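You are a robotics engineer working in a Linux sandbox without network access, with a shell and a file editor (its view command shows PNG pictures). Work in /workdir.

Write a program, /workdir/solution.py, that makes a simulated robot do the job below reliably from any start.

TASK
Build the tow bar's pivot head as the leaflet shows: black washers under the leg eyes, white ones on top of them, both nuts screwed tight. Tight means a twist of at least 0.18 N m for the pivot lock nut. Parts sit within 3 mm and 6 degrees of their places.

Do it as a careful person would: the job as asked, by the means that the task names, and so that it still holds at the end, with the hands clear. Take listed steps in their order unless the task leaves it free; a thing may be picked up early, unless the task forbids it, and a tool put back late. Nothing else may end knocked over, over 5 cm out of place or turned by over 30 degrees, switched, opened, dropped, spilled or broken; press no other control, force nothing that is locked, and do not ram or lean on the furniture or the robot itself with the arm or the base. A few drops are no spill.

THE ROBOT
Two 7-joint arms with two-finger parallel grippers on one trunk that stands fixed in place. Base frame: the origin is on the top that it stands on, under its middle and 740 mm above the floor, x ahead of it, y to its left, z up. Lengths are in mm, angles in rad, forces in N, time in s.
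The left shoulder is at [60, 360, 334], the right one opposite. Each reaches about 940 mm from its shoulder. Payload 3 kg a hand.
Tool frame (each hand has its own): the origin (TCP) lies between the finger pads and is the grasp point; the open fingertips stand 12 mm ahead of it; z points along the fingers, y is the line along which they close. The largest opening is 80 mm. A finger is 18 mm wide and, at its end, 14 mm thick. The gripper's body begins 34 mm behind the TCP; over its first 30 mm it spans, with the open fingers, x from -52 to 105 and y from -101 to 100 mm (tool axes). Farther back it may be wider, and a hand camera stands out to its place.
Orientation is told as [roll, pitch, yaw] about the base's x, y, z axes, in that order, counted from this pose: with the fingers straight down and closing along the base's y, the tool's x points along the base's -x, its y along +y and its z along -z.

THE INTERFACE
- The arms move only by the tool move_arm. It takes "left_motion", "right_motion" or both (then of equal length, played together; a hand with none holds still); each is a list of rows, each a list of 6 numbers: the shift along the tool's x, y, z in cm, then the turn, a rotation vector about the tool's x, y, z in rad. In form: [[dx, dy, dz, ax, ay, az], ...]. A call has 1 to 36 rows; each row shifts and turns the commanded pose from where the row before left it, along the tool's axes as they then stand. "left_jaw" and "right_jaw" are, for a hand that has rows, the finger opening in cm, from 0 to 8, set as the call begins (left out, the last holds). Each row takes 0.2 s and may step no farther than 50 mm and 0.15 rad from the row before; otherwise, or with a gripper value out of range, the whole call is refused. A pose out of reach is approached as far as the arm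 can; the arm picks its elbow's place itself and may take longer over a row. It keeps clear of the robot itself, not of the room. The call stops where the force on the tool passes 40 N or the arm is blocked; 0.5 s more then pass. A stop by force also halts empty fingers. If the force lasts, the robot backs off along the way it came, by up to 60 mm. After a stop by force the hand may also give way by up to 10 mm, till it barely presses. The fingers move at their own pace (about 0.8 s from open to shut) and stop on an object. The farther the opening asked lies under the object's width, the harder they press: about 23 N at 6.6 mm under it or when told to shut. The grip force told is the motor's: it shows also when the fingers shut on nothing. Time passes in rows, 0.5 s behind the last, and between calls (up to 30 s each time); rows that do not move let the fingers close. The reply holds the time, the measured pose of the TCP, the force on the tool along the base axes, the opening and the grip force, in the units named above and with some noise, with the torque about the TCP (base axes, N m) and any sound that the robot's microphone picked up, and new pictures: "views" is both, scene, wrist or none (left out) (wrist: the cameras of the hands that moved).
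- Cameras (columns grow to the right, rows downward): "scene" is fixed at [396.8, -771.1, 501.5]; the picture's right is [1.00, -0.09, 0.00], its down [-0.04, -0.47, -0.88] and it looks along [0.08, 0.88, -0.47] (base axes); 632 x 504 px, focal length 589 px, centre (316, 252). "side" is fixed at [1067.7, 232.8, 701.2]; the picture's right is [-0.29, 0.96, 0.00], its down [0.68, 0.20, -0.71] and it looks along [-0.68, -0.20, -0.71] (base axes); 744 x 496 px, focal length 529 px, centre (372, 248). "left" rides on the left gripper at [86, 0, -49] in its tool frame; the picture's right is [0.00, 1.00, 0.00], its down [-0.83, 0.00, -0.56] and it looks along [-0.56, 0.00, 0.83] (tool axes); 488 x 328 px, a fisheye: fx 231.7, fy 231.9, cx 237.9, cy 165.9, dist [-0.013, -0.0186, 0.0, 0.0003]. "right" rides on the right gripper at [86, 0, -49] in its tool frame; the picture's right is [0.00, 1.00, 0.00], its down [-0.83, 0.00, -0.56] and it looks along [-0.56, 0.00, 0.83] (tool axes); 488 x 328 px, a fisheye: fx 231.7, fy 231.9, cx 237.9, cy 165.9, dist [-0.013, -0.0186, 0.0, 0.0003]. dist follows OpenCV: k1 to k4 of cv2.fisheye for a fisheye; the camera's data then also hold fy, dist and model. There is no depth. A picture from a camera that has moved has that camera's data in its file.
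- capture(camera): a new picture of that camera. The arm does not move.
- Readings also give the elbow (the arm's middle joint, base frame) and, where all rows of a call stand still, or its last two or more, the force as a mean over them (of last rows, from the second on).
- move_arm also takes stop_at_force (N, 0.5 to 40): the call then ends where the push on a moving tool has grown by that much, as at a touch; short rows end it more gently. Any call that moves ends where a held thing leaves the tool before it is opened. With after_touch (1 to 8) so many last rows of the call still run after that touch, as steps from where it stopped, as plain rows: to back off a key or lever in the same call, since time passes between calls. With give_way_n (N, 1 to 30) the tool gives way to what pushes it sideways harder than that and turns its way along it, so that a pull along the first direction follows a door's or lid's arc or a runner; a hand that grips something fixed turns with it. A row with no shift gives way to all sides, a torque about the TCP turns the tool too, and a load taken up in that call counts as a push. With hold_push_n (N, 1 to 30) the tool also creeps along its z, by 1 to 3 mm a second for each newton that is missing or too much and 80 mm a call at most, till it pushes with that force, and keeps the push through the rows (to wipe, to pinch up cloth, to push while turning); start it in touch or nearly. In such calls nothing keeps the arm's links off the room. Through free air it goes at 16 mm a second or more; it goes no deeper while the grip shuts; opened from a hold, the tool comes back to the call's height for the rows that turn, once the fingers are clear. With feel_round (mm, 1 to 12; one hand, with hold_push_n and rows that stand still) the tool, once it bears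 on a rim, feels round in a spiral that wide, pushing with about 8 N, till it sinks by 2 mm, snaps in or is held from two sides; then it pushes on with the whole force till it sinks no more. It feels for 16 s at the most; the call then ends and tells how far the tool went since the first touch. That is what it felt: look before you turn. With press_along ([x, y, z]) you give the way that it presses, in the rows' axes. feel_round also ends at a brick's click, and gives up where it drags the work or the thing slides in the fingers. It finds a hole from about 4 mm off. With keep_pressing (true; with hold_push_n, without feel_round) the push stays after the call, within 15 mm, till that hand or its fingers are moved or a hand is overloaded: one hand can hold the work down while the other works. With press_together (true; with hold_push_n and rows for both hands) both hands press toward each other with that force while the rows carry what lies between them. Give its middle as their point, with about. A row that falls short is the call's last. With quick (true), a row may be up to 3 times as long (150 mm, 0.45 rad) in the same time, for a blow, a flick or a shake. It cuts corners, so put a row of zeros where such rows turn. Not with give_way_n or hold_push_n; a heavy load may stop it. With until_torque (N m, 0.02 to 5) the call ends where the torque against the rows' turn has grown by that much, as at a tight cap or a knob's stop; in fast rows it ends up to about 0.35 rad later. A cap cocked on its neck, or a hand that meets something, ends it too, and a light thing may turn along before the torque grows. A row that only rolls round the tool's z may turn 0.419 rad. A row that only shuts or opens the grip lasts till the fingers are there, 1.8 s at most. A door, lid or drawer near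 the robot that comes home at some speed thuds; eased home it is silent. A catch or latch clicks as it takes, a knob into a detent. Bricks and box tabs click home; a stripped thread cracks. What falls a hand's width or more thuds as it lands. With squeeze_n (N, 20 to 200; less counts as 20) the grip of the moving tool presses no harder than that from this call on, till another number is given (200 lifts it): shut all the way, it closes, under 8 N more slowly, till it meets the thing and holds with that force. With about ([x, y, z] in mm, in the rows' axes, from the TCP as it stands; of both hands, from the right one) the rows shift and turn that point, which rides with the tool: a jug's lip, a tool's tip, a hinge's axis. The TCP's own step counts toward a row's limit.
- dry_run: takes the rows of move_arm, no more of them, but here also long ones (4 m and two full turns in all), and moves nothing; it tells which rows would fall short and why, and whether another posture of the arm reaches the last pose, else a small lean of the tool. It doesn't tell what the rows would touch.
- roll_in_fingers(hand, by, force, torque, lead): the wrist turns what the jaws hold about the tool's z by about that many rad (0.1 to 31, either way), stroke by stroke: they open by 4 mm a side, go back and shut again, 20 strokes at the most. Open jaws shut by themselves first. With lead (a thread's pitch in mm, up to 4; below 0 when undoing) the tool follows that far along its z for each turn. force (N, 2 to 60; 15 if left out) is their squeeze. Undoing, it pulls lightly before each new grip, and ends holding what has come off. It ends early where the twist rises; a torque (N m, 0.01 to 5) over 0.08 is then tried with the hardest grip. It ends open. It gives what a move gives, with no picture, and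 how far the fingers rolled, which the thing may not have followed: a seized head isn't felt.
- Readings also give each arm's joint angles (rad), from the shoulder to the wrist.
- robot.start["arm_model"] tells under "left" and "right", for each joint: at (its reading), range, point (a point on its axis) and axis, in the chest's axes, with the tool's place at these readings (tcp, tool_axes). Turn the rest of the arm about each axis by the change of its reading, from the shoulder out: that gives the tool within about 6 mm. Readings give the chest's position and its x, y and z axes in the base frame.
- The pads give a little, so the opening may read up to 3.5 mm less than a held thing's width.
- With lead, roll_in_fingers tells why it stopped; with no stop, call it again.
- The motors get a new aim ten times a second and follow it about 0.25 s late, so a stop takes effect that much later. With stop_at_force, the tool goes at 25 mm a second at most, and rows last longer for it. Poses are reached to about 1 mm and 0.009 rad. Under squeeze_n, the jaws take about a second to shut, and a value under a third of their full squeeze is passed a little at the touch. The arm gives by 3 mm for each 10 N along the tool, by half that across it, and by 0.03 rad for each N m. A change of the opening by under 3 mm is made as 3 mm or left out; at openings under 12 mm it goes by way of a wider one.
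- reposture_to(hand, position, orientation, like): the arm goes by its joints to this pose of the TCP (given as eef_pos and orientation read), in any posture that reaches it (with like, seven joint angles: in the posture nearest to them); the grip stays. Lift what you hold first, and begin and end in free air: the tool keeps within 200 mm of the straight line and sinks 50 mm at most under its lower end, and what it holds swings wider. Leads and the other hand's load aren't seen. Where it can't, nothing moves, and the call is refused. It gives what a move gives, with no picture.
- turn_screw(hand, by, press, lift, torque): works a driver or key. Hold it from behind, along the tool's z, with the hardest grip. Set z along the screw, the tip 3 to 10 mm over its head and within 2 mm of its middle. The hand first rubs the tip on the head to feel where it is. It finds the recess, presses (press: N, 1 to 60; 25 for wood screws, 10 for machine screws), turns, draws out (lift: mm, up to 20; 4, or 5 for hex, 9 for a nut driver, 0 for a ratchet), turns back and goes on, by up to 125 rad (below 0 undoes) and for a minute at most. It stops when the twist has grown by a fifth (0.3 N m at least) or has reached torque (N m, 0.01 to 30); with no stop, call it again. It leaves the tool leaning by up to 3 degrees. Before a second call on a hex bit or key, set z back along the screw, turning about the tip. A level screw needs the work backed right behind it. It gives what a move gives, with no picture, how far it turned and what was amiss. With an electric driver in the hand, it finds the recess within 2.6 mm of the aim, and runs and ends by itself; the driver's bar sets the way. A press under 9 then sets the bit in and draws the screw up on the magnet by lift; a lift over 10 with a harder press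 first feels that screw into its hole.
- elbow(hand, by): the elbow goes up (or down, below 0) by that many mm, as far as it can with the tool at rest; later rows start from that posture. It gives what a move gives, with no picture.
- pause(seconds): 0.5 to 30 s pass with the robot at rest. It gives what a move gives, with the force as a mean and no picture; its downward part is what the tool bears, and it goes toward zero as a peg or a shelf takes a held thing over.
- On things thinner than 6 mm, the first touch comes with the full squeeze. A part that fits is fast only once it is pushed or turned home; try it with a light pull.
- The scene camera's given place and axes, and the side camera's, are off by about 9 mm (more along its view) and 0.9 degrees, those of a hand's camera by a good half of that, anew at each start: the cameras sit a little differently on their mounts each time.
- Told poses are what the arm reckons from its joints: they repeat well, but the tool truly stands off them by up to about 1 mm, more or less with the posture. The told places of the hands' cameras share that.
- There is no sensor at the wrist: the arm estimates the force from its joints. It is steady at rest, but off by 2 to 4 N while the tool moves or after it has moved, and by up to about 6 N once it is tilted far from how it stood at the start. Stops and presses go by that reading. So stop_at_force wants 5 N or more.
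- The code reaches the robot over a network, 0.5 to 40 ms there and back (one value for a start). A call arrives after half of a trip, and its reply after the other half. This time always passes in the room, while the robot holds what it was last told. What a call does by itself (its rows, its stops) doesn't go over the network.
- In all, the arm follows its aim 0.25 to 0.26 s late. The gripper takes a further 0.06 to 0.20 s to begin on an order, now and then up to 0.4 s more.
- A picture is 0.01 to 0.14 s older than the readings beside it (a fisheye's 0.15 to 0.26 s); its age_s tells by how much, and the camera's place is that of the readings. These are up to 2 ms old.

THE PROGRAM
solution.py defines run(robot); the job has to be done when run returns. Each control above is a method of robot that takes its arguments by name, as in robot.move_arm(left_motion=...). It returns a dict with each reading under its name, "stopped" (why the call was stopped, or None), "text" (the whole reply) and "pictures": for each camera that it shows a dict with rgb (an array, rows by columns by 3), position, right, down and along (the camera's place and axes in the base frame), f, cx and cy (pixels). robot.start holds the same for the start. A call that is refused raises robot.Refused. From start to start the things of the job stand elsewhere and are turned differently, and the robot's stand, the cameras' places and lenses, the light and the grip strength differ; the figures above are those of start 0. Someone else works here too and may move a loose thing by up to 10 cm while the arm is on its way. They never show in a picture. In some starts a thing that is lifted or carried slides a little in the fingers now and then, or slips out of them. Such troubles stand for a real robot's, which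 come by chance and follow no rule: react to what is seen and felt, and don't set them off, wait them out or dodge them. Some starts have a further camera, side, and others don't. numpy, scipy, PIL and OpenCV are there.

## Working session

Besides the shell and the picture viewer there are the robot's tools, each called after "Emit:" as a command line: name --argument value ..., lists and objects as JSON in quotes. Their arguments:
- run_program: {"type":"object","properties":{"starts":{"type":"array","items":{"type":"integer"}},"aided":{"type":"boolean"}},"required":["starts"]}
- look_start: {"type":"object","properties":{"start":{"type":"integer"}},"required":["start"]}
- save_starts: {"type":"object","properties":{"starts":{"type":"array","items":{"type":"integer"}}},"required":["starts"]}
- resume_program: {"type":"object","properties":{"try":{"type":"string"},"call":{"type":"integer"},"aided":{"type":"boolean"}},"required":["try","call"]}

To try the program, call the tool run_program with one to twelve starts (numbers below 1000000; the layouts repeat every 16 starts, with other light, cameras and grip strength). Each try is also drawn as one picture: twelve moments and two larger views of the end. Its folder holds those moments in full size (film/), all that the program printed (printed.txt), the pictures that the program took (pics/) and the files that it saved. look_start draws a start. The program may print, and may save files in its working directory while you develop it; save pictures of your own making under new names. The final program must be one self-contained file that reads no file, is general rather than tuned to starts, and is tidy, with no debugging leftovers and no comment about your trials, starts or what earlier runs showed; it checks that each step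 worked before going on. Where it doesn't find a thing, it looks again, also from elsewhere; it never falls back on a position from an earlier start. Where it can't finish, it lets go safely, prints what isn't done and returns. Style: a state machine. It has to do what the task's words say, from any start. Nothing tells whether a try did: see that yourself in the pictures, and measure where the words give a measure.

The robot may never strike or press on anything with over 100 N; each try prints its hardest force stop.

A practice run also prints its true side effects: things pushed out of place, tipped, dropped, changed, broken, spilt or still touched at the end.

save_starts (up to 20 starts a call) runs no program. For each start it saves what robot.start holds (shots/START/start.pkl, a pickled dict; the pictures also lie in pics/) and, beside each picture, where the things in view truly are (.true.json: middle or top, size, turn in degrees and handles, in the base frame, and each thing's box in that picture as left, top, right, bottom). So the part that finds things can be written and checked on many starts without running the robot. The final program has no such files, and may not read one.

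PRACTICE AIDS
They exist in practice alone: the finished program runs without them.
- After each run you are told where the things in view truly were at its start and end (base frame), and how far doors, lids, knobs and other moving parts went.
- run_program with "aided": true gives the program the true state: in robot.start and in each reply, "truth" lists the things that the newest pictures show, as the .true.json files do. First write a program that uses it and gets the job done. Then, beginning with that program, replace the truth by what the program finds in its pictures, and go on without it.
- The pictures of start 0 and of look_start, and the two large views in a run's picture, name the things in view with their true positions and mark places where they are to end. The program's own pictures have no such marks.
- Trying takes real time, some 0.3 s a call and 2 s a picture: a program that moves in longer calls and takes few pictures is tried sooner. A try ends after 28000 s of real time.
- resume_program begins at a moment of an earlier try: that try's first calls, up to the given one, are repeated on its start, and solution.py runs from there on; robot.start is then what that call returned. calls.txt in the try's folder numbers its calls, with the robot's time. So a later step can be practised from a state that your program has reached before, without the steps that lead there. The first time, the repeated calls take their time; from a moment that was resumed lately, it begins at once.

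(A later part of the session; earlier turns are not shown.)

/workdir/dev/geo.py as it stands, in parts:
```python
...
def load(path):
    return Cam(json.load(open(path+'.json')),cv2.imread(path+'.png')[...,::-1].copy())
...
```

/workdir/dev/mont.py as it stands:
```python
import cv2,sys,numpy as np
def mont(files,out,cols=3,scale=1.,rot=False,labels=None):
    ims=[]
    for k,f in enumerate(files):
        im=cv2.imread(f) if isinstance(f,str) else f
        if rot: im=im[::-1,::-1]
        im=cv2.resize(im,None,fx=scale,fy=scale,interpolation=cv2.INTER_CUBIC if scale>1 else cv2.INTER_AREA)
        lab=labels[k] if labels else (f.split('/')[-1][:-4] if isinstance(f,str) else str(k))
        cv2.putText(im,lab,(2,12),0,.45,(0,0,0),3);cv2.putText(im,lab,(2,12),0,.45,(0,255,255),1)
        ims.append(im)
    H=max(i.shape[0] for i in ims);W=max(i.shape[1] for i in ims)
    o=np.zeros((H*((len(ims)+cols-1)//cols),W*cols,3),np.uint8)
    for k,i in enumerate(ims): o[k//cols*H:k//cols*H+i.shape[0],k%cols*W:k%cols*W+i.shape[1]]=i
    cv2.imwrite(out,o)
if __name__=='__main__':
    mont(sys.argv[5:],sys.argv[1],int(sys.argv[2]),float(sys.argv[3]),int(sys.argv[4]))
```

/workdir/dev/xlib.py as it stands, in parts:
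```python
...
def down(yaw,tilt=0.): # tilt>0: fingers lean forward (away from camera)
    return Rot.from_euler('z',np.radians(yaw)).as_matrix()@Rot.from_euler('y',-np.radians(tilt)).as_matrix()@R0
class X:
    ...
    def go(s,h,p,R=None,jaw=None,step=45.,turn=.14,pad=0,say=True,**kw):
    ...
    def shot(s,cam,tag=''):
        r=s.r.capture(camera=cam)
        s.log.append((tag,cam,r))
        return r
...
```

Emit:
run_program --starts '[0]' --aided true

```text
start 0: the program ran to its end; ended at 378 s after 263 calls; force stops 4, the hardest at 40 N; side effects: pv nut1 is still touched; picture: runs/006_start0/film.png
truly, at the start (base frame, mm): tow bar yoke middle [396.0, 43.0, 37.0], turned 45.0 degrees; pivot bushing middle [134.0, -148.0, 20.0], turned 45.0 degrees; black thrust washer middle [290.0, -283.0, 15.0], turned 45.0 degrees; leg eye middle [614.0, 110.0, 16.0], turned 45.0 degrees; white thrust washer middle [237.0, -230.0, 15.0], turned 45.0 degrees; pivot bolt washer middle [388.0, -278.0, 2.0], turned 96.0 degrees; pivot bushing middle [219.0, -64.0, 20.0], turned 45.0 degrees; black thrust washer middle [354.0, -219.0, 15.0], turned 45.0 degrees; leg eye middle [668.0, 164.0, 16.0], turned 45.0 degrees; white thrust washer middle [301.0, -166.0, 15.0], turned 45.0 degrees; pivot bolt washer middle [304.0, -35.0, 2.0], turned -50.0 degrees; leg bumper middle [177.0, -106.0, 18.0], turned 45.0 degrees; yoke top plate middle [569.0, 251.0, 17.0], turned 45.0 degrees; pivot lock nut middle [749.0, 176.0, 12.0], turned 45.0 degrees; pivot lock nut middle [696.0, 229.0, 12.0], turned 45.0 degrees; pivot leg tray middle [629.0, 191.0, 7.0], turned 45.0 degrees
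truly, at the end (base frame, mm): tow bar yoke middle [380.0, 107.0, 37.0], turned 10.0 degrees; pivot bushing middle [127.0, -154.0, 20.0], turned 47.0 degrees; black thrust washer middle [287.0, -283.0, 15.0], turned 47.0 degrees; leg eye middle [344.0, -4.0, 23.0], turned -3.0 degrees; white thrust washer middle [232.0, -232.0, 15.0], turned 47.0 degrees; pivot bolt washer middle [388.0, -278.0, 2.0], turned 96.0 degrees; pivot bushing middle [437.0, 49.0, 28.0], turned 7.0 degrees; black thrust washer middle [436.0, 50.0, 14.0], turned -77.0 degrees; leg eye middle [458.0, 22.0, 25.0], turned 37.0 degrees; white thrust washer middle [294.0, -166.0, 15.0], turned 47.0 degrees; pivot bolt washer middle [304.0, -35.0, 2.0], turned -50.0 degrees; leg bumper middle [392.0, 41.0, 26.0], turned 8.0 degrees; yoke top plate middle [448.0, -31.0, 28.0], turned 69.0 degrees; pivot lock nut middle [749.0, 176.0, 12.0], turned 45.0 degrees; pivot lock nut middle [477.0, 27.0, 64.0], turned 45.0 degrees; pivot leg tray middle [629.0, 191.0, 7.0], turned 45.0 degrees
 stop 
   fine 4 [ 2.37 -6.33 -0.  ]
t311.9 right go [483.4 -33.7  60. ] err [-8.5 57.7  3.7] rot [-0.006  0.016  0.608] F [1.1, -1.1, 3.5] T [0.05, 0.1, -0.03] w 33.7 g 0.0 stop stopped in row 16 (right hand): the force on the tool change
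   FEEL 329.1 None [474.2  23.1  57.9] ["right joints allow a turn about the tool's z of: [3.491, -2.618]", 'the right tool went since the first touch: [-0.1, -0.5, -5.0]', 'stops so far: 4, the hardest at 40 N']
t330.3 right go [474.2  23.1  60. ] err [ 0.2 -0.2 -0.4] rot [0.018 0.04  0.652] F [-0.9, 1.4, 2.7] T [-0.19, -0.28, -0.01] w 33.7 g 0.0 stop stopped in row 2 (right hand): the force on the tool changed
t331.5 right go [474.2  23.1  59.6] err [-0.6  0.3 -0.2] rot [0.017 0.039 0.652] F [-0.9, 1.7, 2.7] T [-0.25, -0.24, 0.02] w 37.9 g 0.2 stop 
   TRUTH [([388.0, -278.0, 2.0], 96.0, 0), ([304.0, -35.0, 2.0], -50.0, 0)] [([380.0, 107.0, 37.0], 10.0)]
washer
t338.2 right go [ 387.5 -278.4   11. ] err [197.6   9.8  -7. ] rot [0.018 0.047 0.653] F [1.1, 1.2, -1.2] T [-0.16, 0.1, -0.02] w 46.1 g 0.1 stop 
t340.1 right go [ 387.5 -278.4   11. ] err [197.6   9.8  -7. ] rot [0.018 0.047 0.653] F [1.1, 1.3, -1.3] T [-0.17, 0.09, -0.01] w 0.0 g 17.9 stop 
t342.4 right go [ 387.5 -278.4  125. ] err [202.9   9.5  -6.8] rot [0.018 0.047 0.653] F [0.9, 1.1, -0.8] T [-0.21, 0.05, -0.02] w 0.0 g 17.9 stop 
   fine 4 [-3.67  6.43  0.  ]
t353.8 right go [391.2  17.   60. ] err [ 20.3 -48.8   1.5] rot [0.02  0.046 0.654] F [0.7, 0.3, -1.0] T [-0.06, 0.06, 0.07] w 0.0 g 18.1 stop 
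t355.4 right go [391.2  17.   60. ] err [ 20.4 -48.8   1.6] rot [0.02  0.046 0.654] F [0.7, 0.3, -1.0] T [-0.06, 0.08, 0.07] w 37.9 g 0.2 stop 
   TRUTH [([388.0, -278.0, 2.0], 96.0, 0), ([304.0, -35.0, 2.0], -50.0, 0)] [([380.0, 107.0, 37.0], 10.0)]
nut
t365.9 left go [695.5 229.   21. ] err [-1.   3.1  6.3] rot [ 0.033 -0.003  0.005] F [-0.1, -1.0, -0.5] T [0.15, 0.14, -0.02] w 39.8 g 0.0 stop 
t367.5 left go [695.5 229.   21. ] err [-0.7  2.9  5.3] rot [ 0.033 -0.003  0.005] F [-0.3, -0.7, -0.3] T [0.09, 0.05, -0.11] w 23.1 g 23.3 stop 
t369.8 left go [695.5 229.  125. ] err [-1.1 -0.3  5.3] rot [ 0.035 -0.002  0.005] F [-0.2, -0.4, -0.8] T [0.0, 0.0, 0.02] w 23.1 g 22.8 stop 
   fine 4 [ 0.67  0.27 -0.  ]
t378.4 left go [474.6  28.4  80. ] err [ 0.2 -0.3 -2.6] rot [ 0.033 -0.003  0.005] F [1.1, -1.1, -0.6] T [-0.02, 0.08, -0.08] w 23.1 g 23.5 stop 
   TRUTH [([749.0, 176.0, 12.0], 45.0, 0), ([477.0, 27.0, 64.0], 45.0, 1)] [([380.0, 107.0, 37.0], 10.0)]
```

```bash
cd /workdir; sed -e 's/rot \[[^]]*\] //' -e 's/stopped in row/row/' -e 's/(.* hand): the force.*//' runs/006_start0/printed.txt | cut -c1-260
```

```text
bumper
t8.3 right go [ 177.  -105.8   35. ] err [ 0.  -0.2  0.6] F [0.2, -0.1, 0.3] T [0.06, -0.07, 0.0] w 42.0 g 0.0 stop 
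t10.1 right go [ 177.  -105.8   35. ] err [ 0.  -0.4  0.8] F [-0.2, 0.8, 0.7] T [-0.09, -0.1, 0.01] w 23.0 g 23.2 stop 
t12.2 right go [ 177.  -105.8  125. ] err [-0.6 -0.6  0. ] F [-1.4, -0.6, -2.6] T [0.14, -0.09, 0.0] w 23.0 g 23.3 stop 
   fine 4 [-0.3 -0.2  0. ]
t22.4 right go [443.3  -3.5  41. ] err [-0.3 -0.2  2.7] F [-1.1, 1.0, -1.4] T [-0.05, -0.04, -0.07] w 25.2 g 23.2 stop row 14 
t23.8 right go [443.3  -3.5  43.7] err [-0.3 -0.3 -0. ] F [-1.1, 1.3, -1.8] T [-0.03, -0.03, -0.06] w 34.2 g 0.0 stop 
   TRUTH [([443.0, -4.0, 26.0], 45.0, 0)] [([396.0, 43.0, 37.0], 45.0)]
bush
t29.3 right go [219.3 -63.8  37. ] err [-0.5 -0.4  0.2] F [-0.6, -0.2, -0.6] T [-0.02, 0.0, 0.06] w 40.2 g 0.0 stop 
t31.0 right go [219.3 -63.8  37. ] err [-0.6 -0.4  0.1] F [-0.8, -0.1, -0.5] T [0.0, -0.04, 0.06] w 23.4 g 22.6 stop 
t33.2 right go [219.3 -63.8 125. ] err [-0.1 -0.9  0.2] F [-0.7, 1.2, -2.1] T [-0.01, -0.08, -0.01] w 23.4 g 22.8 stop 
   fine 1 [ 0.27 -0.03  0.  ]
t44.9 right go [475.2  29.1  42. ] err [-0.1 -0.8  3. ] F [-0.4, -0.2, 0.5] T [0.1, -0.07, 0.04] w 23.4 g 23.0 stop row 34 
t46.3 right go [475.2  29.1  45. ] err [-0.2 -0.8 -0.1] F [-0.3, -0.3, 0.2] T [0.12, -0.1, 0.04] w 32.3 g 0.0 stop 
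   TRUTH [([134.0, -148.0, 20.0], 45.0, 0), ([476.0, 29.0, 28.0], 45.0, 0)] [([396.0, 43.0, 37.0], 45.0)]
bush
t52.5 right go [ 134.3 -148.2   37. ] err [42.4 20.9 -0.1] F [0.1, 0.5, -0.5] T [-0.01, 0.08, 0.0] w 40.5 g 0.0 stop 
t54.3 right go [ 134.3 -148.2   37. ] err [42.4 20.9 -0.1] F [0.1, 0.5, -0.5] T [-0.01, 0.06, 0.0] w 0.0 g 16.3 stop 
t56.4 right go [ 134.3 -148.2  125. ] err [43.  21.2  0.3] F [0.3, -0.7, -0.2] T [0.04, -0.09, 0.0] w 0.0 g 16.5 stop 
   fine 4 [-0.97 -0.37 -0.  ]
t66.9 right go [531.9   8.3  42. ] err [-122.3  -45.1   43.4] F [0.7, -1.0, -0.1] T [0.1, 0.11, 0.09] w 0.0 g 15.9 stop row 16 
   FEEL 70.3 row 3 
t71.4 right go [410.8 -35.6  42. ] err [-0.2  0.1 43.3] F [0.2, 1.9, 1.2] T [-0.2, 0.08, 0.08] w 0.0 g 0.1 stop row 3 
t72.9 right go [410.8 -35.6  85.3] err [-0.2  0.1  0. ] F [1.3, 1.2, 0.1] T [-0.12, 0.1, 0.07] w 32.1 g 0.0 stop 
   TRUTH [([134.0, -148.0, 20.0], 45.0, 0), ([476.0, 29.0, 28.0], 45.0, 0)] [([396.0, 43.0, 37.0], 45.0)]
black
t79.3 right go [ 353.5 -219.5   22. ] err [0.5 0.1 0.4] F [-1.1, 0.1, -2.0] T [-0.04, -0.11, 0.04] w 62.0 g 0.0 stop 
t81.1 right go [ 353.5 -219.5   22. ] err [0.5 0.1 0.3] F [-1.3, 0.1, -2.0] T [-0.01, -0.11, 0.03] w 45.1 g 23.1 stop 
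t83.3 right go [ 353.5 -219.5  125. ] err [-0.2 -0.6 -0.5] F [-0.6, -0.2, -1.5] T [0.03, -0.06, 0.02] w 45.1 g 23.0 stop 
   fine 4 [-0.93  0.67  0.  ]
t93.0 right go [475.2  27.9  42. ] err [-0.3  0.6  0.5] F [1.5, 0.9, 0.2] T [-0.02, 0.13, 0.0] w 45.1 g 22.5 stop 
t94.8 right go [475.2  27.9  42. ] err [-0.3  0.6  0.5] F [1.5, 0.8, 0.2] T [-0.01, 0.13, 0.0] w 54.0 g 0.0 stop 
   TRUTH [([290.0, -283.0, 15.0], 45.0, 0), ([475.0, 29.0, 14.0], -45.0, 0)] [([396.0, 43.0, 37.0], 45.0)]
black
t101.5 right go [ 290. -283.   22.] err [12.8 20.1  9.4] F [-0.9, 1.7, 0.1] T [-0.2, -0.05, 0.1] w 62.2 g 0.1 stop 
t103.9 right go [ 290. -283.   22.] err [12.7 20.1  9.3] F [-0.9, 1.7, 0.1] T [-0.2, -0.06, 0.1] w 0.0 g 17.6 stop 
t106.0 right go [ 290. -283.  125.] err [13.  19.6  9.9] F [0.7, -0.2, -3.2] T [-0.06, 0.06, -0.08] w 0.0 g 18.4 stop 
   fine 4 [11.63 15.43  0.  ]
t114.8 right go [515.2  14.3  42. ] err [-92.1 -36.3  23.1] F [-0.9, 2.4, -1.9] T [-0.22, -0.1, -0.01] w 0.0 g 17.7 stop row 3 
   FEEL 133.0 None [423.3 -19.8  52.1] ["right joints allow a turn about the tool's z of: [0.175, -2.618]", 'the right tool went since the first touch: [0.1, 2.6, 0.1]', 'stops so far: 1, the hardest at 40 N']
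t134.1 right go [423.3 -19.8  42. ] err [ 0.2  0.3 10.2] F [0.8, 2.2, 0.6] T [-0.19, 0.01, 0.02] w 0.0 g 17.7 stop row 3 
t135.7 right go [423.3 -19.8  52.2] err [-0.6  0.3  0.2] F [0.0, 1.6, 0.9] T [-0.17, -0.05, 0.0] w 53.6 g 0.1 stop 
   TRUTH [([290.0, -283.0, 15.0], 45.0, 0), ([476.0, 25.0, 14.0], -45.0, 0)] [([396.0, 40.0, 37.0], 45.0)]
leg
t145.5 left go [667.5 163.5  28. ] err [ 0.2  0.9 -0.7] F [-0.2, -0.2, -0.9] T [-0.07, -0.01, 0.04] w 41.0 g 0.0 stop 
t147.2 left go [667.5 163.5  28. ] err [ 0.2  0.8 -0.7] F [-0.5, -0.8, -0.7] T [-0.04, 0.02, 0.04] w 25.9 g 22.9 stop 
t149.5 left go [667.5 163.5 125. ] err [ 0.3  1.1 -0.7] F [-0.6, -1.4, -2.8] T [0.08, 0.03, -0.07] w 25.9 g 23.0 stop 
   fine 4 [-0.59 -0.26 -0.  ]
t157.2 left go [505.8  12.   36. ] err [ 0.1 -0.5 29.2] F [-0.1, -1.1, -2.1] T [-0.01, 0.2, 0.05] w 25.9 g 22.6 stop row 4 
   FEEL 161.2 row 3 (left hand): it sank and bears again, or is held from two sides; the commanded pose is now the measured one [505.9  10.   37.9] ["left joints allow a turn about the tool's z of: [4.538, -2.443]", 'the left tool went since the first touch: [
t161.9 left go [505.9  10.   36. ] err [ 0.3 -0.1  1.8] F [0.0, 0.3, 1.6] T [-0.04, 0.16, 0.05] w 25.9 g 23.2 stop 
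t163.7 left go [505.9  10.   36. ] err [-0.1  0.1  1.8] F [0.0, -0.6, -0.6] T [0.03, 0.08, -0.03] w 32.9 g 0.1 stop 
   TRUTH [([614.0, 110.0, 16.0], 45.0, 0), ([506.0, 10.0, 26.0], 64.0, 5)] [([396.0, 40.0, 37.0], 45.0)]
leg
t168.6 left go [614. 110.  28.] err [-2.4  2.9  1. ] F [-1.4, -0.6, -0.2] T [-0.03, -0.12, -0.01] w 40.9 g 0.0 stop 
t170.3 left go [614. 110.  28.] err [-2.6  2.7  1.1] F [-2.0, -1.2, 0.4] T [-0.1, -0.16, -0.07] w 25.8 g 22.9 stop 
t172.6 left go [614. 110. 125.] err [-2.7  2.4  0.8] F [0.6, -1.2, -4.3] T [0.15, 0.21, -0.05] w 25.8 g 22.9 stop 
   fine 4 [ 0.66 -0.61 -0.  ]
t183.4 left go [422.9 -65.1  36. ] err [ 2.4 -2.7  1.2] F [-0.8, -1.6, -2.0] T [0.06, 0.0, -0.06] w 25.8 g 22.6 stop row 17 
t184.8 left go [422.9 -65.1  37.3] err [ 2.4 -2.7 -0.2] F [-1.1, -1.6, -1.9] T [0.08, -0.01, -0.04] w 32.8 g 0.1 stop 
   TRUTH [([428.0, -72.0, 23.0], 29.0, 8), ([506.0, 10.0, 26.0], 64.0, 5)] [([396.0, 40.0, 37.0], 45.0)]
white
t196.3 right go [ 300.7 -166.5   23.5] err [106.2 -44.1   0.9] F [-1.3, 1.5, -0.9] T [-0.21, -0.17, 0.03] w 61.6 g 0.0 stop 
t198.2 right go [ 300.7 -166.5   23.5] err [106.4 -44.    0.9] F [-0.4, 0.9, -1.1] T [-0.11, -0.11, 0.03] w 0.0 g 18.5 stop 
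t200.5 right go [ 300.7 -166.5  125. ] err [106.2 -44.4   0.2] F [-0.5, -1.0, 0.6] T [0.07, -0.13, -0.02] w 0.0 g 17.4 stop 
   fine 4 [ 5.67 -4.63  0.  ]
t209.6 right go [489.2 -15.   46. ] err [-8.5 38.8 11.7] F [1.3, 6.5, -1.9] T [-0.02, 0.08, -0.07] w 0.0 g 0.1 stop row 3 
   FEEL 217.0 row 3 (right hand): it sank and bears again, or is held from two sides; the commanded pose is now the measured one [480.3  28.   51.3] ["right joints allow a turn about the tool's z of: [2.618, -2.793]", 'the right tool went since the first touch
t218.1 right go [480.3  28.   46. ] err [0.1 0.3 5.3] F [-0.9, -0.7, 1.4] T [0.01, -0.02, 0.04] w 0.0 g 0.1 stop row 3 
t219.9 right go [480.3  28.   51.3] err [0.3 0.3 0.2] F [-0.9, -0.1, 0.4] T [-0.03, -0.02, 0.03] w 53.9 g 0.0 stop 
   TRUTH [([237.0, -230.0, 15.0], 45.0, 0), ([300.0, -166.0, 15.0], 45.0, 0)] [([395.0, 32.0, 37.0], 37.0)]
white
t226.8 right go [ 237.  -230.    23.5] err [191.1 -93.1   4.2] F [0.9, 0.5, -1.2] T [-0.06, 0.09, 0.06] w 61.9 g 0.1 stop 
t228.8 right go [ 237.  -230.    23.5] err [190.6 -93.    4.2] F [-0.9, 0.1, -0.2] T [-0.03, -0.1, 0.01] w 0.0 g 18.0 stop 
t231.5 right go [ 237. -230.  125.] err [191.7 -92.3   3.9] F [-1.0, 0.7, -2.0] T [-0.04, -0.01, -0.1] w 0.0 g 17.9 stop 
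   fine 4 [-0.27 50.03  0.  ]
t245.0 right go [424.6 -47.2  46. ] err [ 9.  27.5  0.5] F [-0.8, 1.7, -0.6] T [-0.23, -0.09, 0.03] w 0.0 g 0.0 stop 
t246.8 right go [424.6 -47.2  46. ] err [ 9.8 27.8  0.8] F [-2.0, 1.8, -0.2] T [-0.22, -0.16, 0.03] w 53.8 g 0.0 stop 
   TRUTH [([237.0, -230.0, 15.0], 45.0, 0), ([300.0, -166.0, 15.0], 45.0, 0)] [([380.0, 107.0, 37.0], 10.0)]
plate
t255.6 left go [568.8 250.3  25. ] err [-5.5  0.4  0.8] F [1.8, -0.6, -0.4] T [0.02, 0.3, 0.03] w 65.8 g 0.1 stop 
t257.2 left go [568.8 250.3  25. ] err [-5.5  0.1  1.3] F [2.1, -0.3, -0.6] T [-0.17, 0.03, 0.01] w 49.8 g 22.7 stop 
t259.3 left go [568.8 250.3 125. ] err [-6.1  0.2  0.7] F [-0.4, -2.2, -6.1] T [0.19, -0.04, 0.05] w 49.8 g 22.7 stop 
   fine 2 [ 0.2 -0.1 -0. ]
t268.8 left go [441.8  -2.4  50. ] err [ 1.  -2.5  5.5] F [0.3, -1.7, -4.7] T [0.08, 0.18, -0.04] w 49.8 g 22.7 stop row 20 
   FEEL 286.0 None [442.3  -5.7  50.4] ["left joints allow a turn about the tool's z of: [5.934, -1.222]", 'the left tool went since the first touch: [-0.3, -0.5, -3.3]', 'stops so far: 3, the hardest at 40 N']
t286.7 left go [442.3  -5.7  50. ] err [0.6 0.3 0.5] F [-0.1, -1.6, 3.1] T [0.23, 0.08, 0.11] w 49.8 g 22.4 stop 
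t288.9 left go [442.3  -5.7  50. ] err [-0.2  0.7  0.6] F [-0.2, -0.6, -0.9] T [0.11, 0.06, 0.01] w 57.8 g 0.1 stop 
   TRUTH [([432.0, -16.0, 29.0], 50.0, 21)] [([380.0, 107.0, 37.0], 10.0)]
washer
t298.9 right go [304. -35.  11.] err [ 22.4 -45.   13.1] F [0.0, 0.5, 1.5] T [-0.1, 0.09, 0.08] w 45.8 g 0.3 stop row 4 
t299.8 right go [304. -35.  11.] err [ 22.4 -44.9  12. ] F [0.7, -0.1, -1.1] T [0.01, 0.13, 0.05] w 31.6 g 0.2 stop row 2 
t301.7 right go [304. -35. 125.] err [ 23.6 -43.6   0.5] F [0.8, 1.0, -0.4] T [-0.03, 0.12, 0.14] w 33.7 g 0.0 stop 
   fine 4 [ 2.37 -6.33 -0.  ]
t311.9 right go [483.4 -33.7  60. ] err [-8.5 57.7  3.7] F [1.1, -1.1, 3.5] T [0.05, 0.1, -0.03] w 33.7 g 0.0 stop row 16 
   FEEL 329.1 None [474.2  23.1  57.9] ["right joints allow a turn about the tool's z of: [3.491, -2.618]", 'the right tool went since the first touch: [-0.1, -0.5, -5.0]', 'stops so far: 4, the hardest at 40 N']
t330.3 right go [474.2  23.1  60. ] err [ 0.2 -0.2 -0.4] F [-0.9, 1.4, 2.7] T [-0.19, -0.28, -0.01] w 33.7 g 0.0 stop row 2 
t331.5 right go [474.2  23.1  59.6] err [-0.6  0.3 -0.2] F [-0.9, 1.7, 2.7] T [-0.25, -0.24, 0.02] w 37.9 g 0.2 stop 
   TRUTH [([388.0, -278.0, 2.0], 96.0, 0), ([304.0, -35.0, 2.0], -50.0, 0)] [([380.0, 107.0, 37.0], 10.0)]
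washer
t338.2 right go [ 387.5 -278.4   11. ] err [197.6   9.8  -7. ] F [1.1, 1.2, -1.2] T [-0.16, 0.1, -0.02] w 46.1 g 0.1 stop 
t340.1 right go [ 387.5 -278.4   11. ] err [197.6   9.8  -7. ] F [1.1, 1.3, -1.3] T [-0.17, 0.09, -0.01] w 0.0 g 17.9 stop 
t342.4 right go [ 387.5 -278.4  125. ] err [202.9   9.5  -6.8] F [0.9, 1.1, -0.8] T [-0.21, 0.05, -0.02] w 0.0 g 17.9 stop 
   fine 4 [-3.67  6.43  0.  ]
t353.8 right go [391.2  17.   60. ] err [ 20.3 -48.8   1.5] F [0.7, 0.3, -1.0] T [-0.06, 0.06, 0.07] w 0.0 g 18.1 stop 
t355.4 right go [391.2  17.   60. ] err [ 20.4 -48.8   1.6] F [0.7, 0.3, -1.0] T [-0.06, 0.08, 0.07] w 37.9 g 0.2 stop 
   TRUTH [([388.0, -278.0, 2.0], 96.0, 0), ([304.0, -35.0, 2.0], -50.0, 0)] [([380.0, 107.0, 37.0], 10.0)]
nut
t365.9 left go [695.5 229.   21. ] err [-1.   3.1  6.3] F [-0.1, -1.0, -0.5] T [0.15, 0.14, -0.02] w 39.8 g 0.0 stop 
t367.5 left go [695.5 229.   21. ] err [-0.7  2.9  5.3] F [-0.3, -0.7, -0.3] T [0.09, 0.05, -0.11] w 23.1 g 23.3 stop 
t369.8 left go [695.5 229.  125. ] err [-1.1 -0.3  5.3] F [-0.2, -0.4, -0.8] T [0.0, 0.0, 0.02] w 23.1 g 22.8 stop 
   fine 4 [ 0.67  0.27 -0.  ]
t378.4 left go [474.6  28.4  80. ] err [ 0.2 -0.3 -2.6] F [1.1, -1.1, -0.6] T [-0.02, 0.08, -0.08] w 23.1 g 23.5 stop 
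   TRUTH [([749.0, 176.0, 12.0], 45.0, 0), ([477.0, 27.0, 64.0], 45.0, 1)] [([380.0, 107.0, 37.0], 10.0)]
```

```bash
cd /workdir; cat > dev/e5.py <<'E'
def run(robot):
    import re
    x=X(robot)
    P=[(134,-148),(103,-196),(144,-153),(237,-230),(207,-275),(254,-346),(290,-283),(90,-173),(250,-153),(142,-276),(231,68),(47,-156),(216,-352),(293,-368),(195,-379),(245,-391),(71,-120),(360,-316)]
    def seq(h,pts):
        rows=[];(p0,R)=x.cmd[h]; y0=pts[0][1]
        for p,y in pts[1:]:
            n=max(1,int(np.ceil(abs(y-y0)/60)))
            for k in range(1,n+1):
                pk=p0+(np.array(p)-p0)/(n-k+1); Rk=down(y0+(y-y0)*k/n)
                rows+=x.rows(h,pk,Rk,9999,9,start=(p0,R)); p0,R=pk,Rk
            y0=y
        return rows
    T={}
    for h,o,s in(('left','right',1),('right','left',-1)):
        x.go(o,[450,-500*s,420],down(-20*s),say=False)
        x.go(o,[260,-720*s,420],down(-60*s))
        x.go(h,[450,100*s,330],down(-30*s),say=False)
        x.go(h,[400,-60*s,250],down(-45*s))
        x.shot('scene');x.shot('side')
        for p in P:
            az=np.degrees(np.arctan2(p[1]-360*s,p[0]-60)); line=''
            t0=time.time()
            for d in (-180,-135,-90,-45,0,45,90):
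                yaw=az+d*s
                r=robot.dry_run(**{h+'_motion':seq(h,[(None,-45*s),((*p,160),yaw),((*p,13),yaw)])})
                t=r['text']; T[h,p,d]=t
                m=re.findall(r'short by ([\d.]+) mm',t)
                line+=f" {'ok' if 'short' not in t else (m[-1] if m else '?')+('B' if 'body' in t else '')+('O' if 'other' in t and 'another' not in t else '')+('P' if 'another' in t else ''):>8}"
            print(h,p,round(az),round(np.hypot(p[0]-60,p[1]-360*s)),line)
    print({k:v for k,v in r.items() if k!='pictures'})
    pickle.dump(T,open('T.pkl','wb'))
E
cat dev/xlib.py dev/e5.py > solution.py
```

```text
(no output)
```

Emit:
run_program --starts '[0]'

```text
start 0: the program ran to its end; ended at 30 s after 264 calls; force stops 0; side effects: none; picture: runs/007_start0/film.png
truly, at the start (base frame, mm): tow bar yoke middle [396.0, 43.0, 37.0], turned 45.0 degrees; pivot bushing middle [134.0, -148.0, 20.0], turned 45.0 degrees; black thrust washer middle [290.0, -283.0, 15.0], turned 45.0 degrees; leg eye middle [614.0, 110.0, 16.0], turned 45.0 degrees; white thrust washer middle [237.0, -230.0, 15.0], turned 45.0 degrees; pivot bolt washer middle [388.0, -278.0, 2.0], turned 96.0 degrees; pivot bushing middle [219.0, -64.0, 20.0], turned 45.0 degrees; black thrust washer middle [354.0, -219.0, 15.0], turned 45.0 degrees; leg eye middle [668.0, 164.0, 16.0], turned 45.0 degrees; white thrust washer middle [301.0, -166.0, 15.0], turned 45.0 degrees; pivot bolt washer middle [304.0, -35.0, 2.0], turned -50.0 degrees; leg bumper middle [177.0, -106.0, 18.0], turned 45.0 degrees; yoke top plate middle [569.0, 251.0, 17.0], turned 45.0 degrees; pivot lock nut middle [749.0, 176.0, 12.0], turned 45.0 degrees; pivot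 lock nut middle [696.0, 229.0, 12.0], turned 45.0 degrees; pivot leg tray middle [629.0, 191.0, 7.0], turned 45.0 degrees
truly, at the end (base frame, mm): tow bar yoke middle [396.0, 43.0, 37.0], turned 45.0 degrees; pivot bushing middle [134.0, -148.0, 20.0], turned 45.0 degrees; black thrust washer middle [290.0, -283.0, 15.0], turned 45.0 degrees; leg eye middle [614.0, 110.0, 16.0], turned 45.0 degrees; white thrust washer middle [237.0, -230.0, 15.0], turned 45.0 degrees; pivot bolt washer middle [388.0, -278.0, 2.0], turned 96.0 degrees; pivot bushing middle [219.0, -64.0, 20.0], turned 45.0 degrees; black thrust washer middle [354.0, -219.0, 15.0], turned 45.0 degrees; leg eye middle [668.0, 164.0, 16.0], turned 45.0 degrees; white thrust washer middle [301.0, -166.0, 15.0], turned 45.0 degrees; pivot bolt washer middle [304.0, -35.0, 2.0], turned -50.0 degrees; leg bumper middle [177.0, -106.0, 18.0], turned 45.0 degrees; yoke top plate middle [569.0, 251.0, 17.0], turned 45.0 degrees; pivot lock nut middle [749.0, 176.0, 12.0], turned 45.0 degrees; pivot lock nut middle [696.0, 229.0, 12.0], turned 45.0 degrees; pivot head leaflet middle [176.0, 230.0, 133.0], turned 49.0 degrees
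truly, parts that move: tow bar swivel fork turns from 0 (shut) to 90 (open) degrees: -0 at the start, -0 to -0 on the way, -0 at the end
k    61.0B
left (216, -352) -78 729     38.0O    34.0O    40.0P    36.0O    45.0O    45.0O    45.0O
left (293, -368) -72 764        ok       ok       ok       ok       ok       ok       ok
left (195, -379) -80 751     70.0O    68.0O    69.0O    78.0O    73.0O    73.0O    85.0O
left (245, -391) -76 773     47.0O    45.0P    50.0P    47.0O    47.0O    57.0O    59.0O
left (71, -120) -89 480        ok       ok       ok       ok       ok       ok    18.0B
left (360, -316) -66 740        ok       ok       ok       ok       ok       ok       ok
t19.2 left go [260. 720. 420.] err [ 0.  -0.2  0. ] rot [ 0.003 -0.001  0.002] F [-0.1, -1.7, -2.1] T [0.18, -0.02, 0.08] w 79.9 g 0.0 stop 
t25.2 right go [400.  60. 250.] err [-0.5 -0.5  0.4] rot [-0.001  0.001  0.007] F [0.6, -0.2, -1.6] T [0.17, 0.0, -0.04] w 79.9 g 0.0 stop 
right (134, -148) 71 225     41.0P    35.0P    35.0P    36.0P    37.0P    37.0P    38.0P
right (103, -196) 75 170     95.0P     95.0     95.0    95.0P     96.0     96.0     96.0
right (144, -153) 68 223     40.0P    36.0P    36.0P    39.0P    42.0P    42.0P    39.0P
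right (237, -230) 36 220     39.0P    39.0P    42.0P    43.0P    43.0P    43.0P    39.0P
right (207, -275) 30 170     92.0P    92.0P     91.0     95.0     95.0     95.0     92.0
right (254, -346) 4 195     99.0P    99.0P     99.0    99.0P     99.0   100.0P     99.0
right (290, -283) 19 243     31.0P   23.0BP    23.0P    23.0P    23.0P    23.0P   23.0BP
right (90, -173) 81 189     80.0P    81.0P     81.0    81.0P     82.0    82.0P     82.0
right (250, -153) 47 281    98.0BP    55.0P    55.0P    55.0P    55.0P    55.0P       ok
right (142, -276) 46 117      27.0    138.0    138.0    138.0    138.0    138.0    138.0
right (231, 68) 68 461        ok       ok       ok       ok       ok       ok       ok
right (47, -156) 94 204     82.0P    81.0P     83.0    83.0P     83.0    83.0P    83.0P
right (216, -352) 3 156    138.0P    139.0    139.0    139.0    139.0    139.0    138.0
right (293, -368) -2 233    72.0BP   71.0BP   73.0BP   73.0BP   73.0BP   71.0BP   72.0BP
right (195, -379) -8 136       9.0    174.0    174.0    174.0    174.0    174.0     10.0
right (245, -391) -10 188    138.0P   139.0P    139.0   139.0P    139.0   139.0P    139.0
right (71, -120) 87 240     41.0P     26.0    27.0P    27.0P    25.0P     25.0    25.0P
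right (360, -316) 8 303        ok       ok       ok       ok       ok       ok       ok
{'stopped': None, 'text': 'every row is in reach', 'every row is in reach': ''}
```

```bash
cd /workdir; cut -c1-400 runs/007_start0/printed.txt | head -22; python3 -c "
import pickle,re,collections
T=pickle.load(open('runs/007_start0/T.pkl','rb'))
C=collections.OrderedDict()
for k,t in T.items(): C.setdefault(re.sub(r'-?[\d.]+','#',re.sub(r'rows? [\d, to]+','R',t))[-150:],(k,t))
for v in list(C.values())[:12]: print(v)
"
```

```text
t5.1 right go [ 260. -720.  420.] err [-0.3  0.5 -0.2] rot [ 0.006 -0.002  0.003] F [0.8, -0.3, -1.1] T [0.04, 0.14, 0.0] w 79.9 g 0.1 stop 
t8.5 left go [400. -60. 250.] err [-0.1 -0.4  0.5] rot [0.003 0.    0.002] F [0.5, 1.6, -2.2] T [-0.03, 0.14, 0.08] w 79.9 g 0.1 stop 
left (134, -148) -82 513        ok       ok       ok       ok       ok       ok       ok
left (103, -196) -86 558     77.0O    72.0O    41.0O    41.0P    42.0P    80.0O    42.0O
left (144, -153) -81 520        ok       ok       ok       ok       ok       ok       ok
left (237, -230) -73 616        ok       ok       ok       ok       ok       ok       ok
left (207, -275) -77 652     14.0O   106.0B       ok       ok   106.0B   106.0B   118.0O
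left (254, -346) -75 732      6.0O     8.0P     8.0P    11.0P    12.0O    12.0P    10.0O
left (290, -283) -70 683        ok       ok       ok       ok       ok       ok       ok
left (90, -173) -87 534     66.0O    65.0P    39.0O    17.0P    15.0P    15.0P    27.0O
left (250, -153) -70 547        ok       ok       ok       ok       ok       ok       ok
left (142, -276) -83 641      4.0O    65.0O    65.0O    65.0O   103.0O    72.0O    65.0O
left (231, 68) -60 338        ok       ok       ok       ok       ok       ok       ok
left (47, -156) -91 516     80.0B    59.0P    58.0P       ok       ok       ok    61.0B
left (216, -352) -78 729     38.0O    34.0O    40.0P    36.0O    45.0O    45.0O    45.0O
left (293, -368) -72 764        ok       ok       ok       ok       ok       ok       ok
left (195, -379) -80 751     70.0O    68.0O    69.0O    78.0O    73.0O    73.0O    85.0O
left (245, -391) -76 773     47.0O    45.0P    50.0P    47.0O    47.0O    57.0O    59.0O
left (71, -120) -89 480        ok       ok       ok       ok       ok       ok    18.0B
left (360, -316) -66 740        ok       ok       ok       ok       ok       ok       ok
t19.2 left go [260. 720. 420.] err [ 0.  -0.2  0. ] rot [ 0.003 -0.001  0.002] F [-0.1, -1.7, -2.1] T [0.18, -0.02, 0.08] w 79.9 g 0.0 stop 
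t25.2 right go [400.  60. 250.] err [-0.5 -0.5  0.4] rot [-0.001  0.001  0.007] F [0.6, -0.2, -1.6] T [0.17, 0.0, -0.04] w 79.9 g 0.0 stop 
(('left', (134, -148), -180), 'every row is in reach')
(('left', (103, -196), -180), 'left hand would fall short: row 4, 5 (row 4: the arm would meet the other arm; short by 77.0 mm and 0.873 rad; no clear posture reaches the last pose from here; it does with the tool turned by [-0.524, -0.035, 0.0] rad about the base axes)')
(('left', (103, -196), -45), 'left hand would fall short: row 2, 3 (row 2: the arm would meet the other arm; short by 41.0 mm and 0.192 rad; another posture of the arm reaches the last pose)')
(('left', (207, -275), -135), "left hand would fall short: row 4 (row 4: the arm would meet the robot's body; short by 106.0 mm and 0.0 rad; no clear posture reaches the last pose from here; it does with the tool turned by [-0.436, 0.279, 0.0] rad about the base axes)")
(('left', (142, -276), -180), 'left hand would fall short: row 3, 4, 5 (row 3: the arm would meet the other arm; short by 4.0 mm and 0.035 rad; no clear posture reaches the last pose from here)')
(('right', (134, -148), -180), 'right hand would fall short: row 4, 5 (row 4: joint 4, 7 at its end (1 is at the shoulder); short by 41.0 mm and 0.401 rad; another posture of the arm reaches the last pose)')
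(('right', (134, -148), 90), 'right hand would fall short: row 2, 3 (row 2: joint 4 at its end (1 is at the shoulder); short by 38.0 mm and 0.122 rad; another posture of the arm reaches the last pose)')
(('right', (103, -196), -135), 'right hand would fall short: row 3, 4 (row 3: joint 2, 4 at its end (1 is at the shoulder); short by 95.0 mm and 0.663 rad; no clear posture reaches the last pose from here; it does with the tool turned by [-0.227, -0.14, 0.0] rad about the base axes)')
(('right', (103, -196), -90), 'right hand would fall short: row 3, 4 (row 3: joint 2, 4 at its end (1 is at the shoulder); short by 95.0 mm and 0.489 rad; no clear posture reaches the last pose from here)')
(('right', (237, -230), -180), 'right hand would fall short: row 3, 4 (row 3: joint 2, 4, 7 at its end (1 is at the shoulder); short by 39.0 mm and 0.332 rad; another posture of the arm reaches the last pose)')
(('right', (290, -283), -135), "right hand would fall short: row 2, 3 (row 2: the arm would meet the robot's body; short by 23.0 mm and 0.122 rad; another posture of the arm reaches the last pose)")
(('right', (142, -276), -135), 'right hand would fall short: row 3, 4 (row 3: joint 4 at its end (1 is at the shoulder); short by 138.0 mm and 0.768 rad; no clear posture reaches the last pose from here)')
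```

```bash
cd /workdir; cat > dev/e6.py <<'E'
def run(robot):
    import re
    x=X(robot)
    P=[(103,-196),(207,-275),(254,-346),(90,-173),(142,-276),(47,-156),(216,-352),(195,-379),(245,-391)]
    def seq(h,pts):
        rows=[];(p0,R)=x.cmd[h]; y0=pts[0][1];t0=0
        for p,y,t in pts[1:]:
            n=max(1,int(np.ceil(abs(y-y0)/60)))
            for k in range(1,n+1):
                pk=p0+(np.array(p)-p0)/(n-k+1); Rk=down(y0+(y-y0)*k/n,t0+(t-t0)*k/n)
                rows+=x.rows(h,pk,Rk,9999,9,start=(p0,R)); p0,R=pk,Rk
            y0=y;t0=t
        return rows
    T={}
    x.go('right',[450,-500,520],down(-20),say=False)
    x.go('left',[450,100,330],down(-30),say=False)
    x.go('left',[400,-60,200],down(-45))
    for azs in ((-50,-80,-100),(-120,-135),(-160,)):
        for a in azs: x.go('right',[60+380*np.cos(np.radians(a)),-360+380*np.sin(np.radians(a)),520],down(a),say=False)
        print('PARK',a,x.last['right_joint angles'],x.last['right_elbow'],x.last['right_eef_pos'])
        x.shot('scene');x.shot('side')
        for p in P:
            b=np.degrees(np.arctan2(p[1]+360,p[0]-60)); line=''
            for d,tl in ((-180,0),(-180,8),(-180,16),(-135,0),(-225,0),(-90,0),(0,0),(0,-15),(0,-30)):
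                yaw=b+d
                if yaw>35: yaw-=360
                r=robot.dry_run(left_motion=seq('left',[(None,-45),((330,-150,110),yaw,tl),((*p,90),yaw,tl),((*p,13),yaw,tl)]))
                t=r['text']; T[a,p,d,tl]=t
                m=re.findall(r'short by ([\d.]+) mm',t)
                line+=f" {'ok' if 'short' not in t else (m[-1][:-2] if m else '?')+('B' if 'body' in t else '')+('O' if 'other arm' in t else '')+('J' if 'joint' in t else '')+('P' if 'another' in t else ''):>6}"
            print(p,round(b),round(np.hypot(p[0]-60,p[1]+360)),line)
    pickle.dump(T,open('T.pkl','wb'))
E
cat dev/xlib.py dev/e6.py > solution.py
```

```text
(no output)
```

Emit:
run_program --starts '[0]'

```text
start 0: the program ran to its end; ended at 27 s after 258 calls; force stops 0; side effects: none; picture: runs/008_start0/film.png
truly, at the start (base frame, mm): tow bar yoke middle [396.0, 43.0, 37.0], turned 45.0 degrees; pivot bushing middle [134.0, -148.0, 20.0], turned 45.0 degrees; black thrust washer middle [290.0, -283.0, 15.0], turned 45.0 degrees; leg eye middle [614.0, 110.0, 16.0], turned 45.0 degrees; white thrust washer middle [237.0, -230.0, 15.0], turned 45.0 degrees; pivot bolt washer middle [388.0, -278.0, 2.0], turned 96.0 degrees; pivot bushing middle [219.0, -64.0, 20.0], turned 45.0 degrees; black thrust washer middle [354.0, -219.0, 15.0], turned 45.0 degrees; leg eye middle [668.0, 164.0, 16.0], turned 45.0 degrees; white thrust washer middle [301.0, -166.0, 15.0], turned 45.0 degrees; pivot bolt washer middle [304.0, -35.0, 2.0], turned -50.0 degrees; leg bumper middle [177.0, -106.0, 18.0], turned 45.0 degrees; yoke top plate middle [569.0, 251.0, 17.0], turned 45.0 degrees; pivot lock nut middle [749.0, 176.0, 12.0], turned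 45.0 degrees; pivot lock nut middle [696.0, 229.0, 12.0], turned 45.0 degrees; pivot leg tray middle [629.0, 191.0, 7.0], turned 45.0 degrees
truly, at the end (base frame, mm): tow bar yoke middle [396.0, 43.0, 37.0], turned 45.0 degrees; pivot bushing middle [134.0, -148.0, 20.0], turned 45.0 degrees; black thrust washer middle [290.0, -283.0, 15.0], turned 45.0 degrees; leg eye middle [614.0, 110.0, 16.0], turned 45.0 degrees; white thrust washer middle [237.0, -230.0, 15.0], turned 45.0 degrees; pivot bolt washer middle [388.0, -278.0, 2.0], turned 96.0 degrees; pivot bushing middle [219.0, -64.0, 20.0], turned 45.0 degrees; black thrust washer middle [354.0, -219.0, 15.0], turned 45.0 degrees; leg eye middle [668.0, 164.0, 16.0], turned 45.0 degrees; white thrust washer middle [301.0, -166.0, 15.0], turned 45.0 degrees; pivot bolt washer middle [304.0, -35.0, 2.0], turned -50.0 degrees; leg bumper middle [177.0, -106.0, 18.0], turned 45.0 degrees; yoke top plate middle [569.0, 251.0, 17.0], turned 45.0 degrees; pivot lock nut middle [749.0, 176.0, 12.0], turned 45.0 degrees; pivot lock nut middle [696.0, 229.0, 12.0], turned 45.0 degrees; pivot washer tray middle [255.0, -184.0, 7.0], turned 45.0 degrees
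68] [-105.0, -283.0, 605.0] [-6.4, -733.7, 518.9]
(103, -196) 75 170    46OP     ok     ok   46OP    46O    62B    60B    67B     ok
(207, -275) 30 170    10OP     ok     ok   10OP     8O    37B    36B    67B     ok
(254, -346) 4 195    11OP     ok     ok   11OP   11OP    21B    32B     ok     ok
(90, -173) 81 189      ok     ok     ok     ok     ok    45B    44B    46B     ok
(142, -276) 46 117     72O    40O    26B    72O    72O    89B    87B     2J     4J
(47, -156) 94 204      ok     ok    10B     ok     ok    73B    27B     ok     ok
(216, -352) 3 156    47OP   23OP     ok    47O    65O    80O    70B     9O    49B
(195, -379) -8 136     78O    67O    45O    78O   107B   100B   100B    54O    49B
(245, -391) -10 188    54OP   32OP     ok   54OP   54OP    54O    54O    43B     21
PARK -135 [-1.061, -0.934, -0.75, 2.066, -0.593, 1.81, 0.632] [-95.0, -196.9, 571.0] [-208.7, -629.8, 519.7]
(103, -196) 75 170    23OP     ok     ok   23OP    17O    62B    60B    67B     ok
(207, -275) 30 170    25OP     ok     ok   25OP    25O    37B    36B    67B     ok
(254, -346) 4 195    21OP     ok     ok   21OP   21OP    21O    32B     ok     ok
(90, -173) 81 189      ok     ok     ok     ok     ok    45B    44B    46B     ok
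(142, -276) 46 117     80O    45O    26B    80O    80O    89B    87O     2J     4J
(47, -156) 94 204      ok     ok    10B     ok     ok    73B    27B     ok     ok
(216, -352) 3 156    47OP   35OP   12OP    47O    65O    80O    70B    23O    49B
(195, -379) -8 136     89O    78O    56O    89O   107B   100B    99B    67O    22O
(245, -391) -10 188    64OP   54OP   32OP   64OP   64OP    64O    64O    43O     21
PARK -160 [-1.344, -1.052, -0.77, 2.051, -0.691, 1.904, 0.74] [-51.0, -133.8, 542.0] [-297.5, -490.6, 519.5]
(103, -196) 75 170    26OP     ok     ok   28OP    26O    62B    60B    67B     ok
(207, -275) 30 170    26OP     ok     ok   26OP    26O    37B    36B    67B     ok
(254, -346) 4 195    21OP     ok     ok   21OP   21OP    21O    32B     ok     ok
(90, -173) 81 189    15OP     ok     ok   15OP   15OP    45B    44B    46B     ok
(142, -276) 46 117     77O    43O    26B    77O    77O    89B    87B     2J     4J
(47, -156) 94 204    19OP     ok    10B   19BP   21OP    21B    27O     ok     ok
(216, -352) 3 156     61O   35OP   12OP    63O    61O    71B    82O    23O    49B
(195, -379) -8 136     99O    67O    56O    99O   107B   100O   111O    67O    33O
(245, -391) -10 188    64OP   54OP    43O   64OP   64OP    64O    64O    43O     21
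```

```bash
cd /workdir; cut -c1-200 runs/008_start0/printed.txt | head -12; P=runs/008_start0/pics;  python3 dev/mont.py tmp/a.png 3 .7 0 $(ls $P/*scene.png | tail -n 3) $(ls $P/*side.png | tail -n 3)
```

```text
t5.9 left go [400. -60. 200.] err [-0.1 -0.8  0.7] rot [ 0.003 -0.    -0.004] F [1.1, -0.6, -1.6] T [0.06, 0.22, 0.11] w 79.9 g 0.1 stop 
PARK -100 [-0.719, -0.778, -0.658, 2.096, -0.442, 1.691, 0.468] [-105.0, -283.0, 605.0] [-6.4, -733.7, 518.9]
(103, -196) 75 170    46OP     ok     ok   46OP    46O    62B    60B    67B     ok
(207, -275) 30 170    10OP     ok     ok   10OP     8O    37B    36B    67B     ok
(254, -346) 4 195    11OP     ok     ok   11OP   11OP    21B    32B     ok     ok
(90, -173) 81 189      ok     ok     ok     ok     ok    45B    44B    46B     ok
(142, -276) 46 117     72O    40O    26B    72O    72O    89B    87B     2J     4J
(47, -156) 94 204      ok     ok    10B     ok     ok    73B    27B     ok     ok
(216, -352) 3 156    47OP   23OP     ok    47O    65O    80O    70B     9O    49B
(195, -379) -8 136     78O    67O    45O    78O   107B   100B   100B    54O    49B
(245, -391) -10 188    54OP   32OP     ok   54OP   54OP    54O    54O    43B     21
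PARK -135 [-1.061, -0.934, -0.75, 2.066, -0.593, 1.81, 0.632] [-95.0, -196.9, 571.0] [-208.7, -629.8, 519.7]
```

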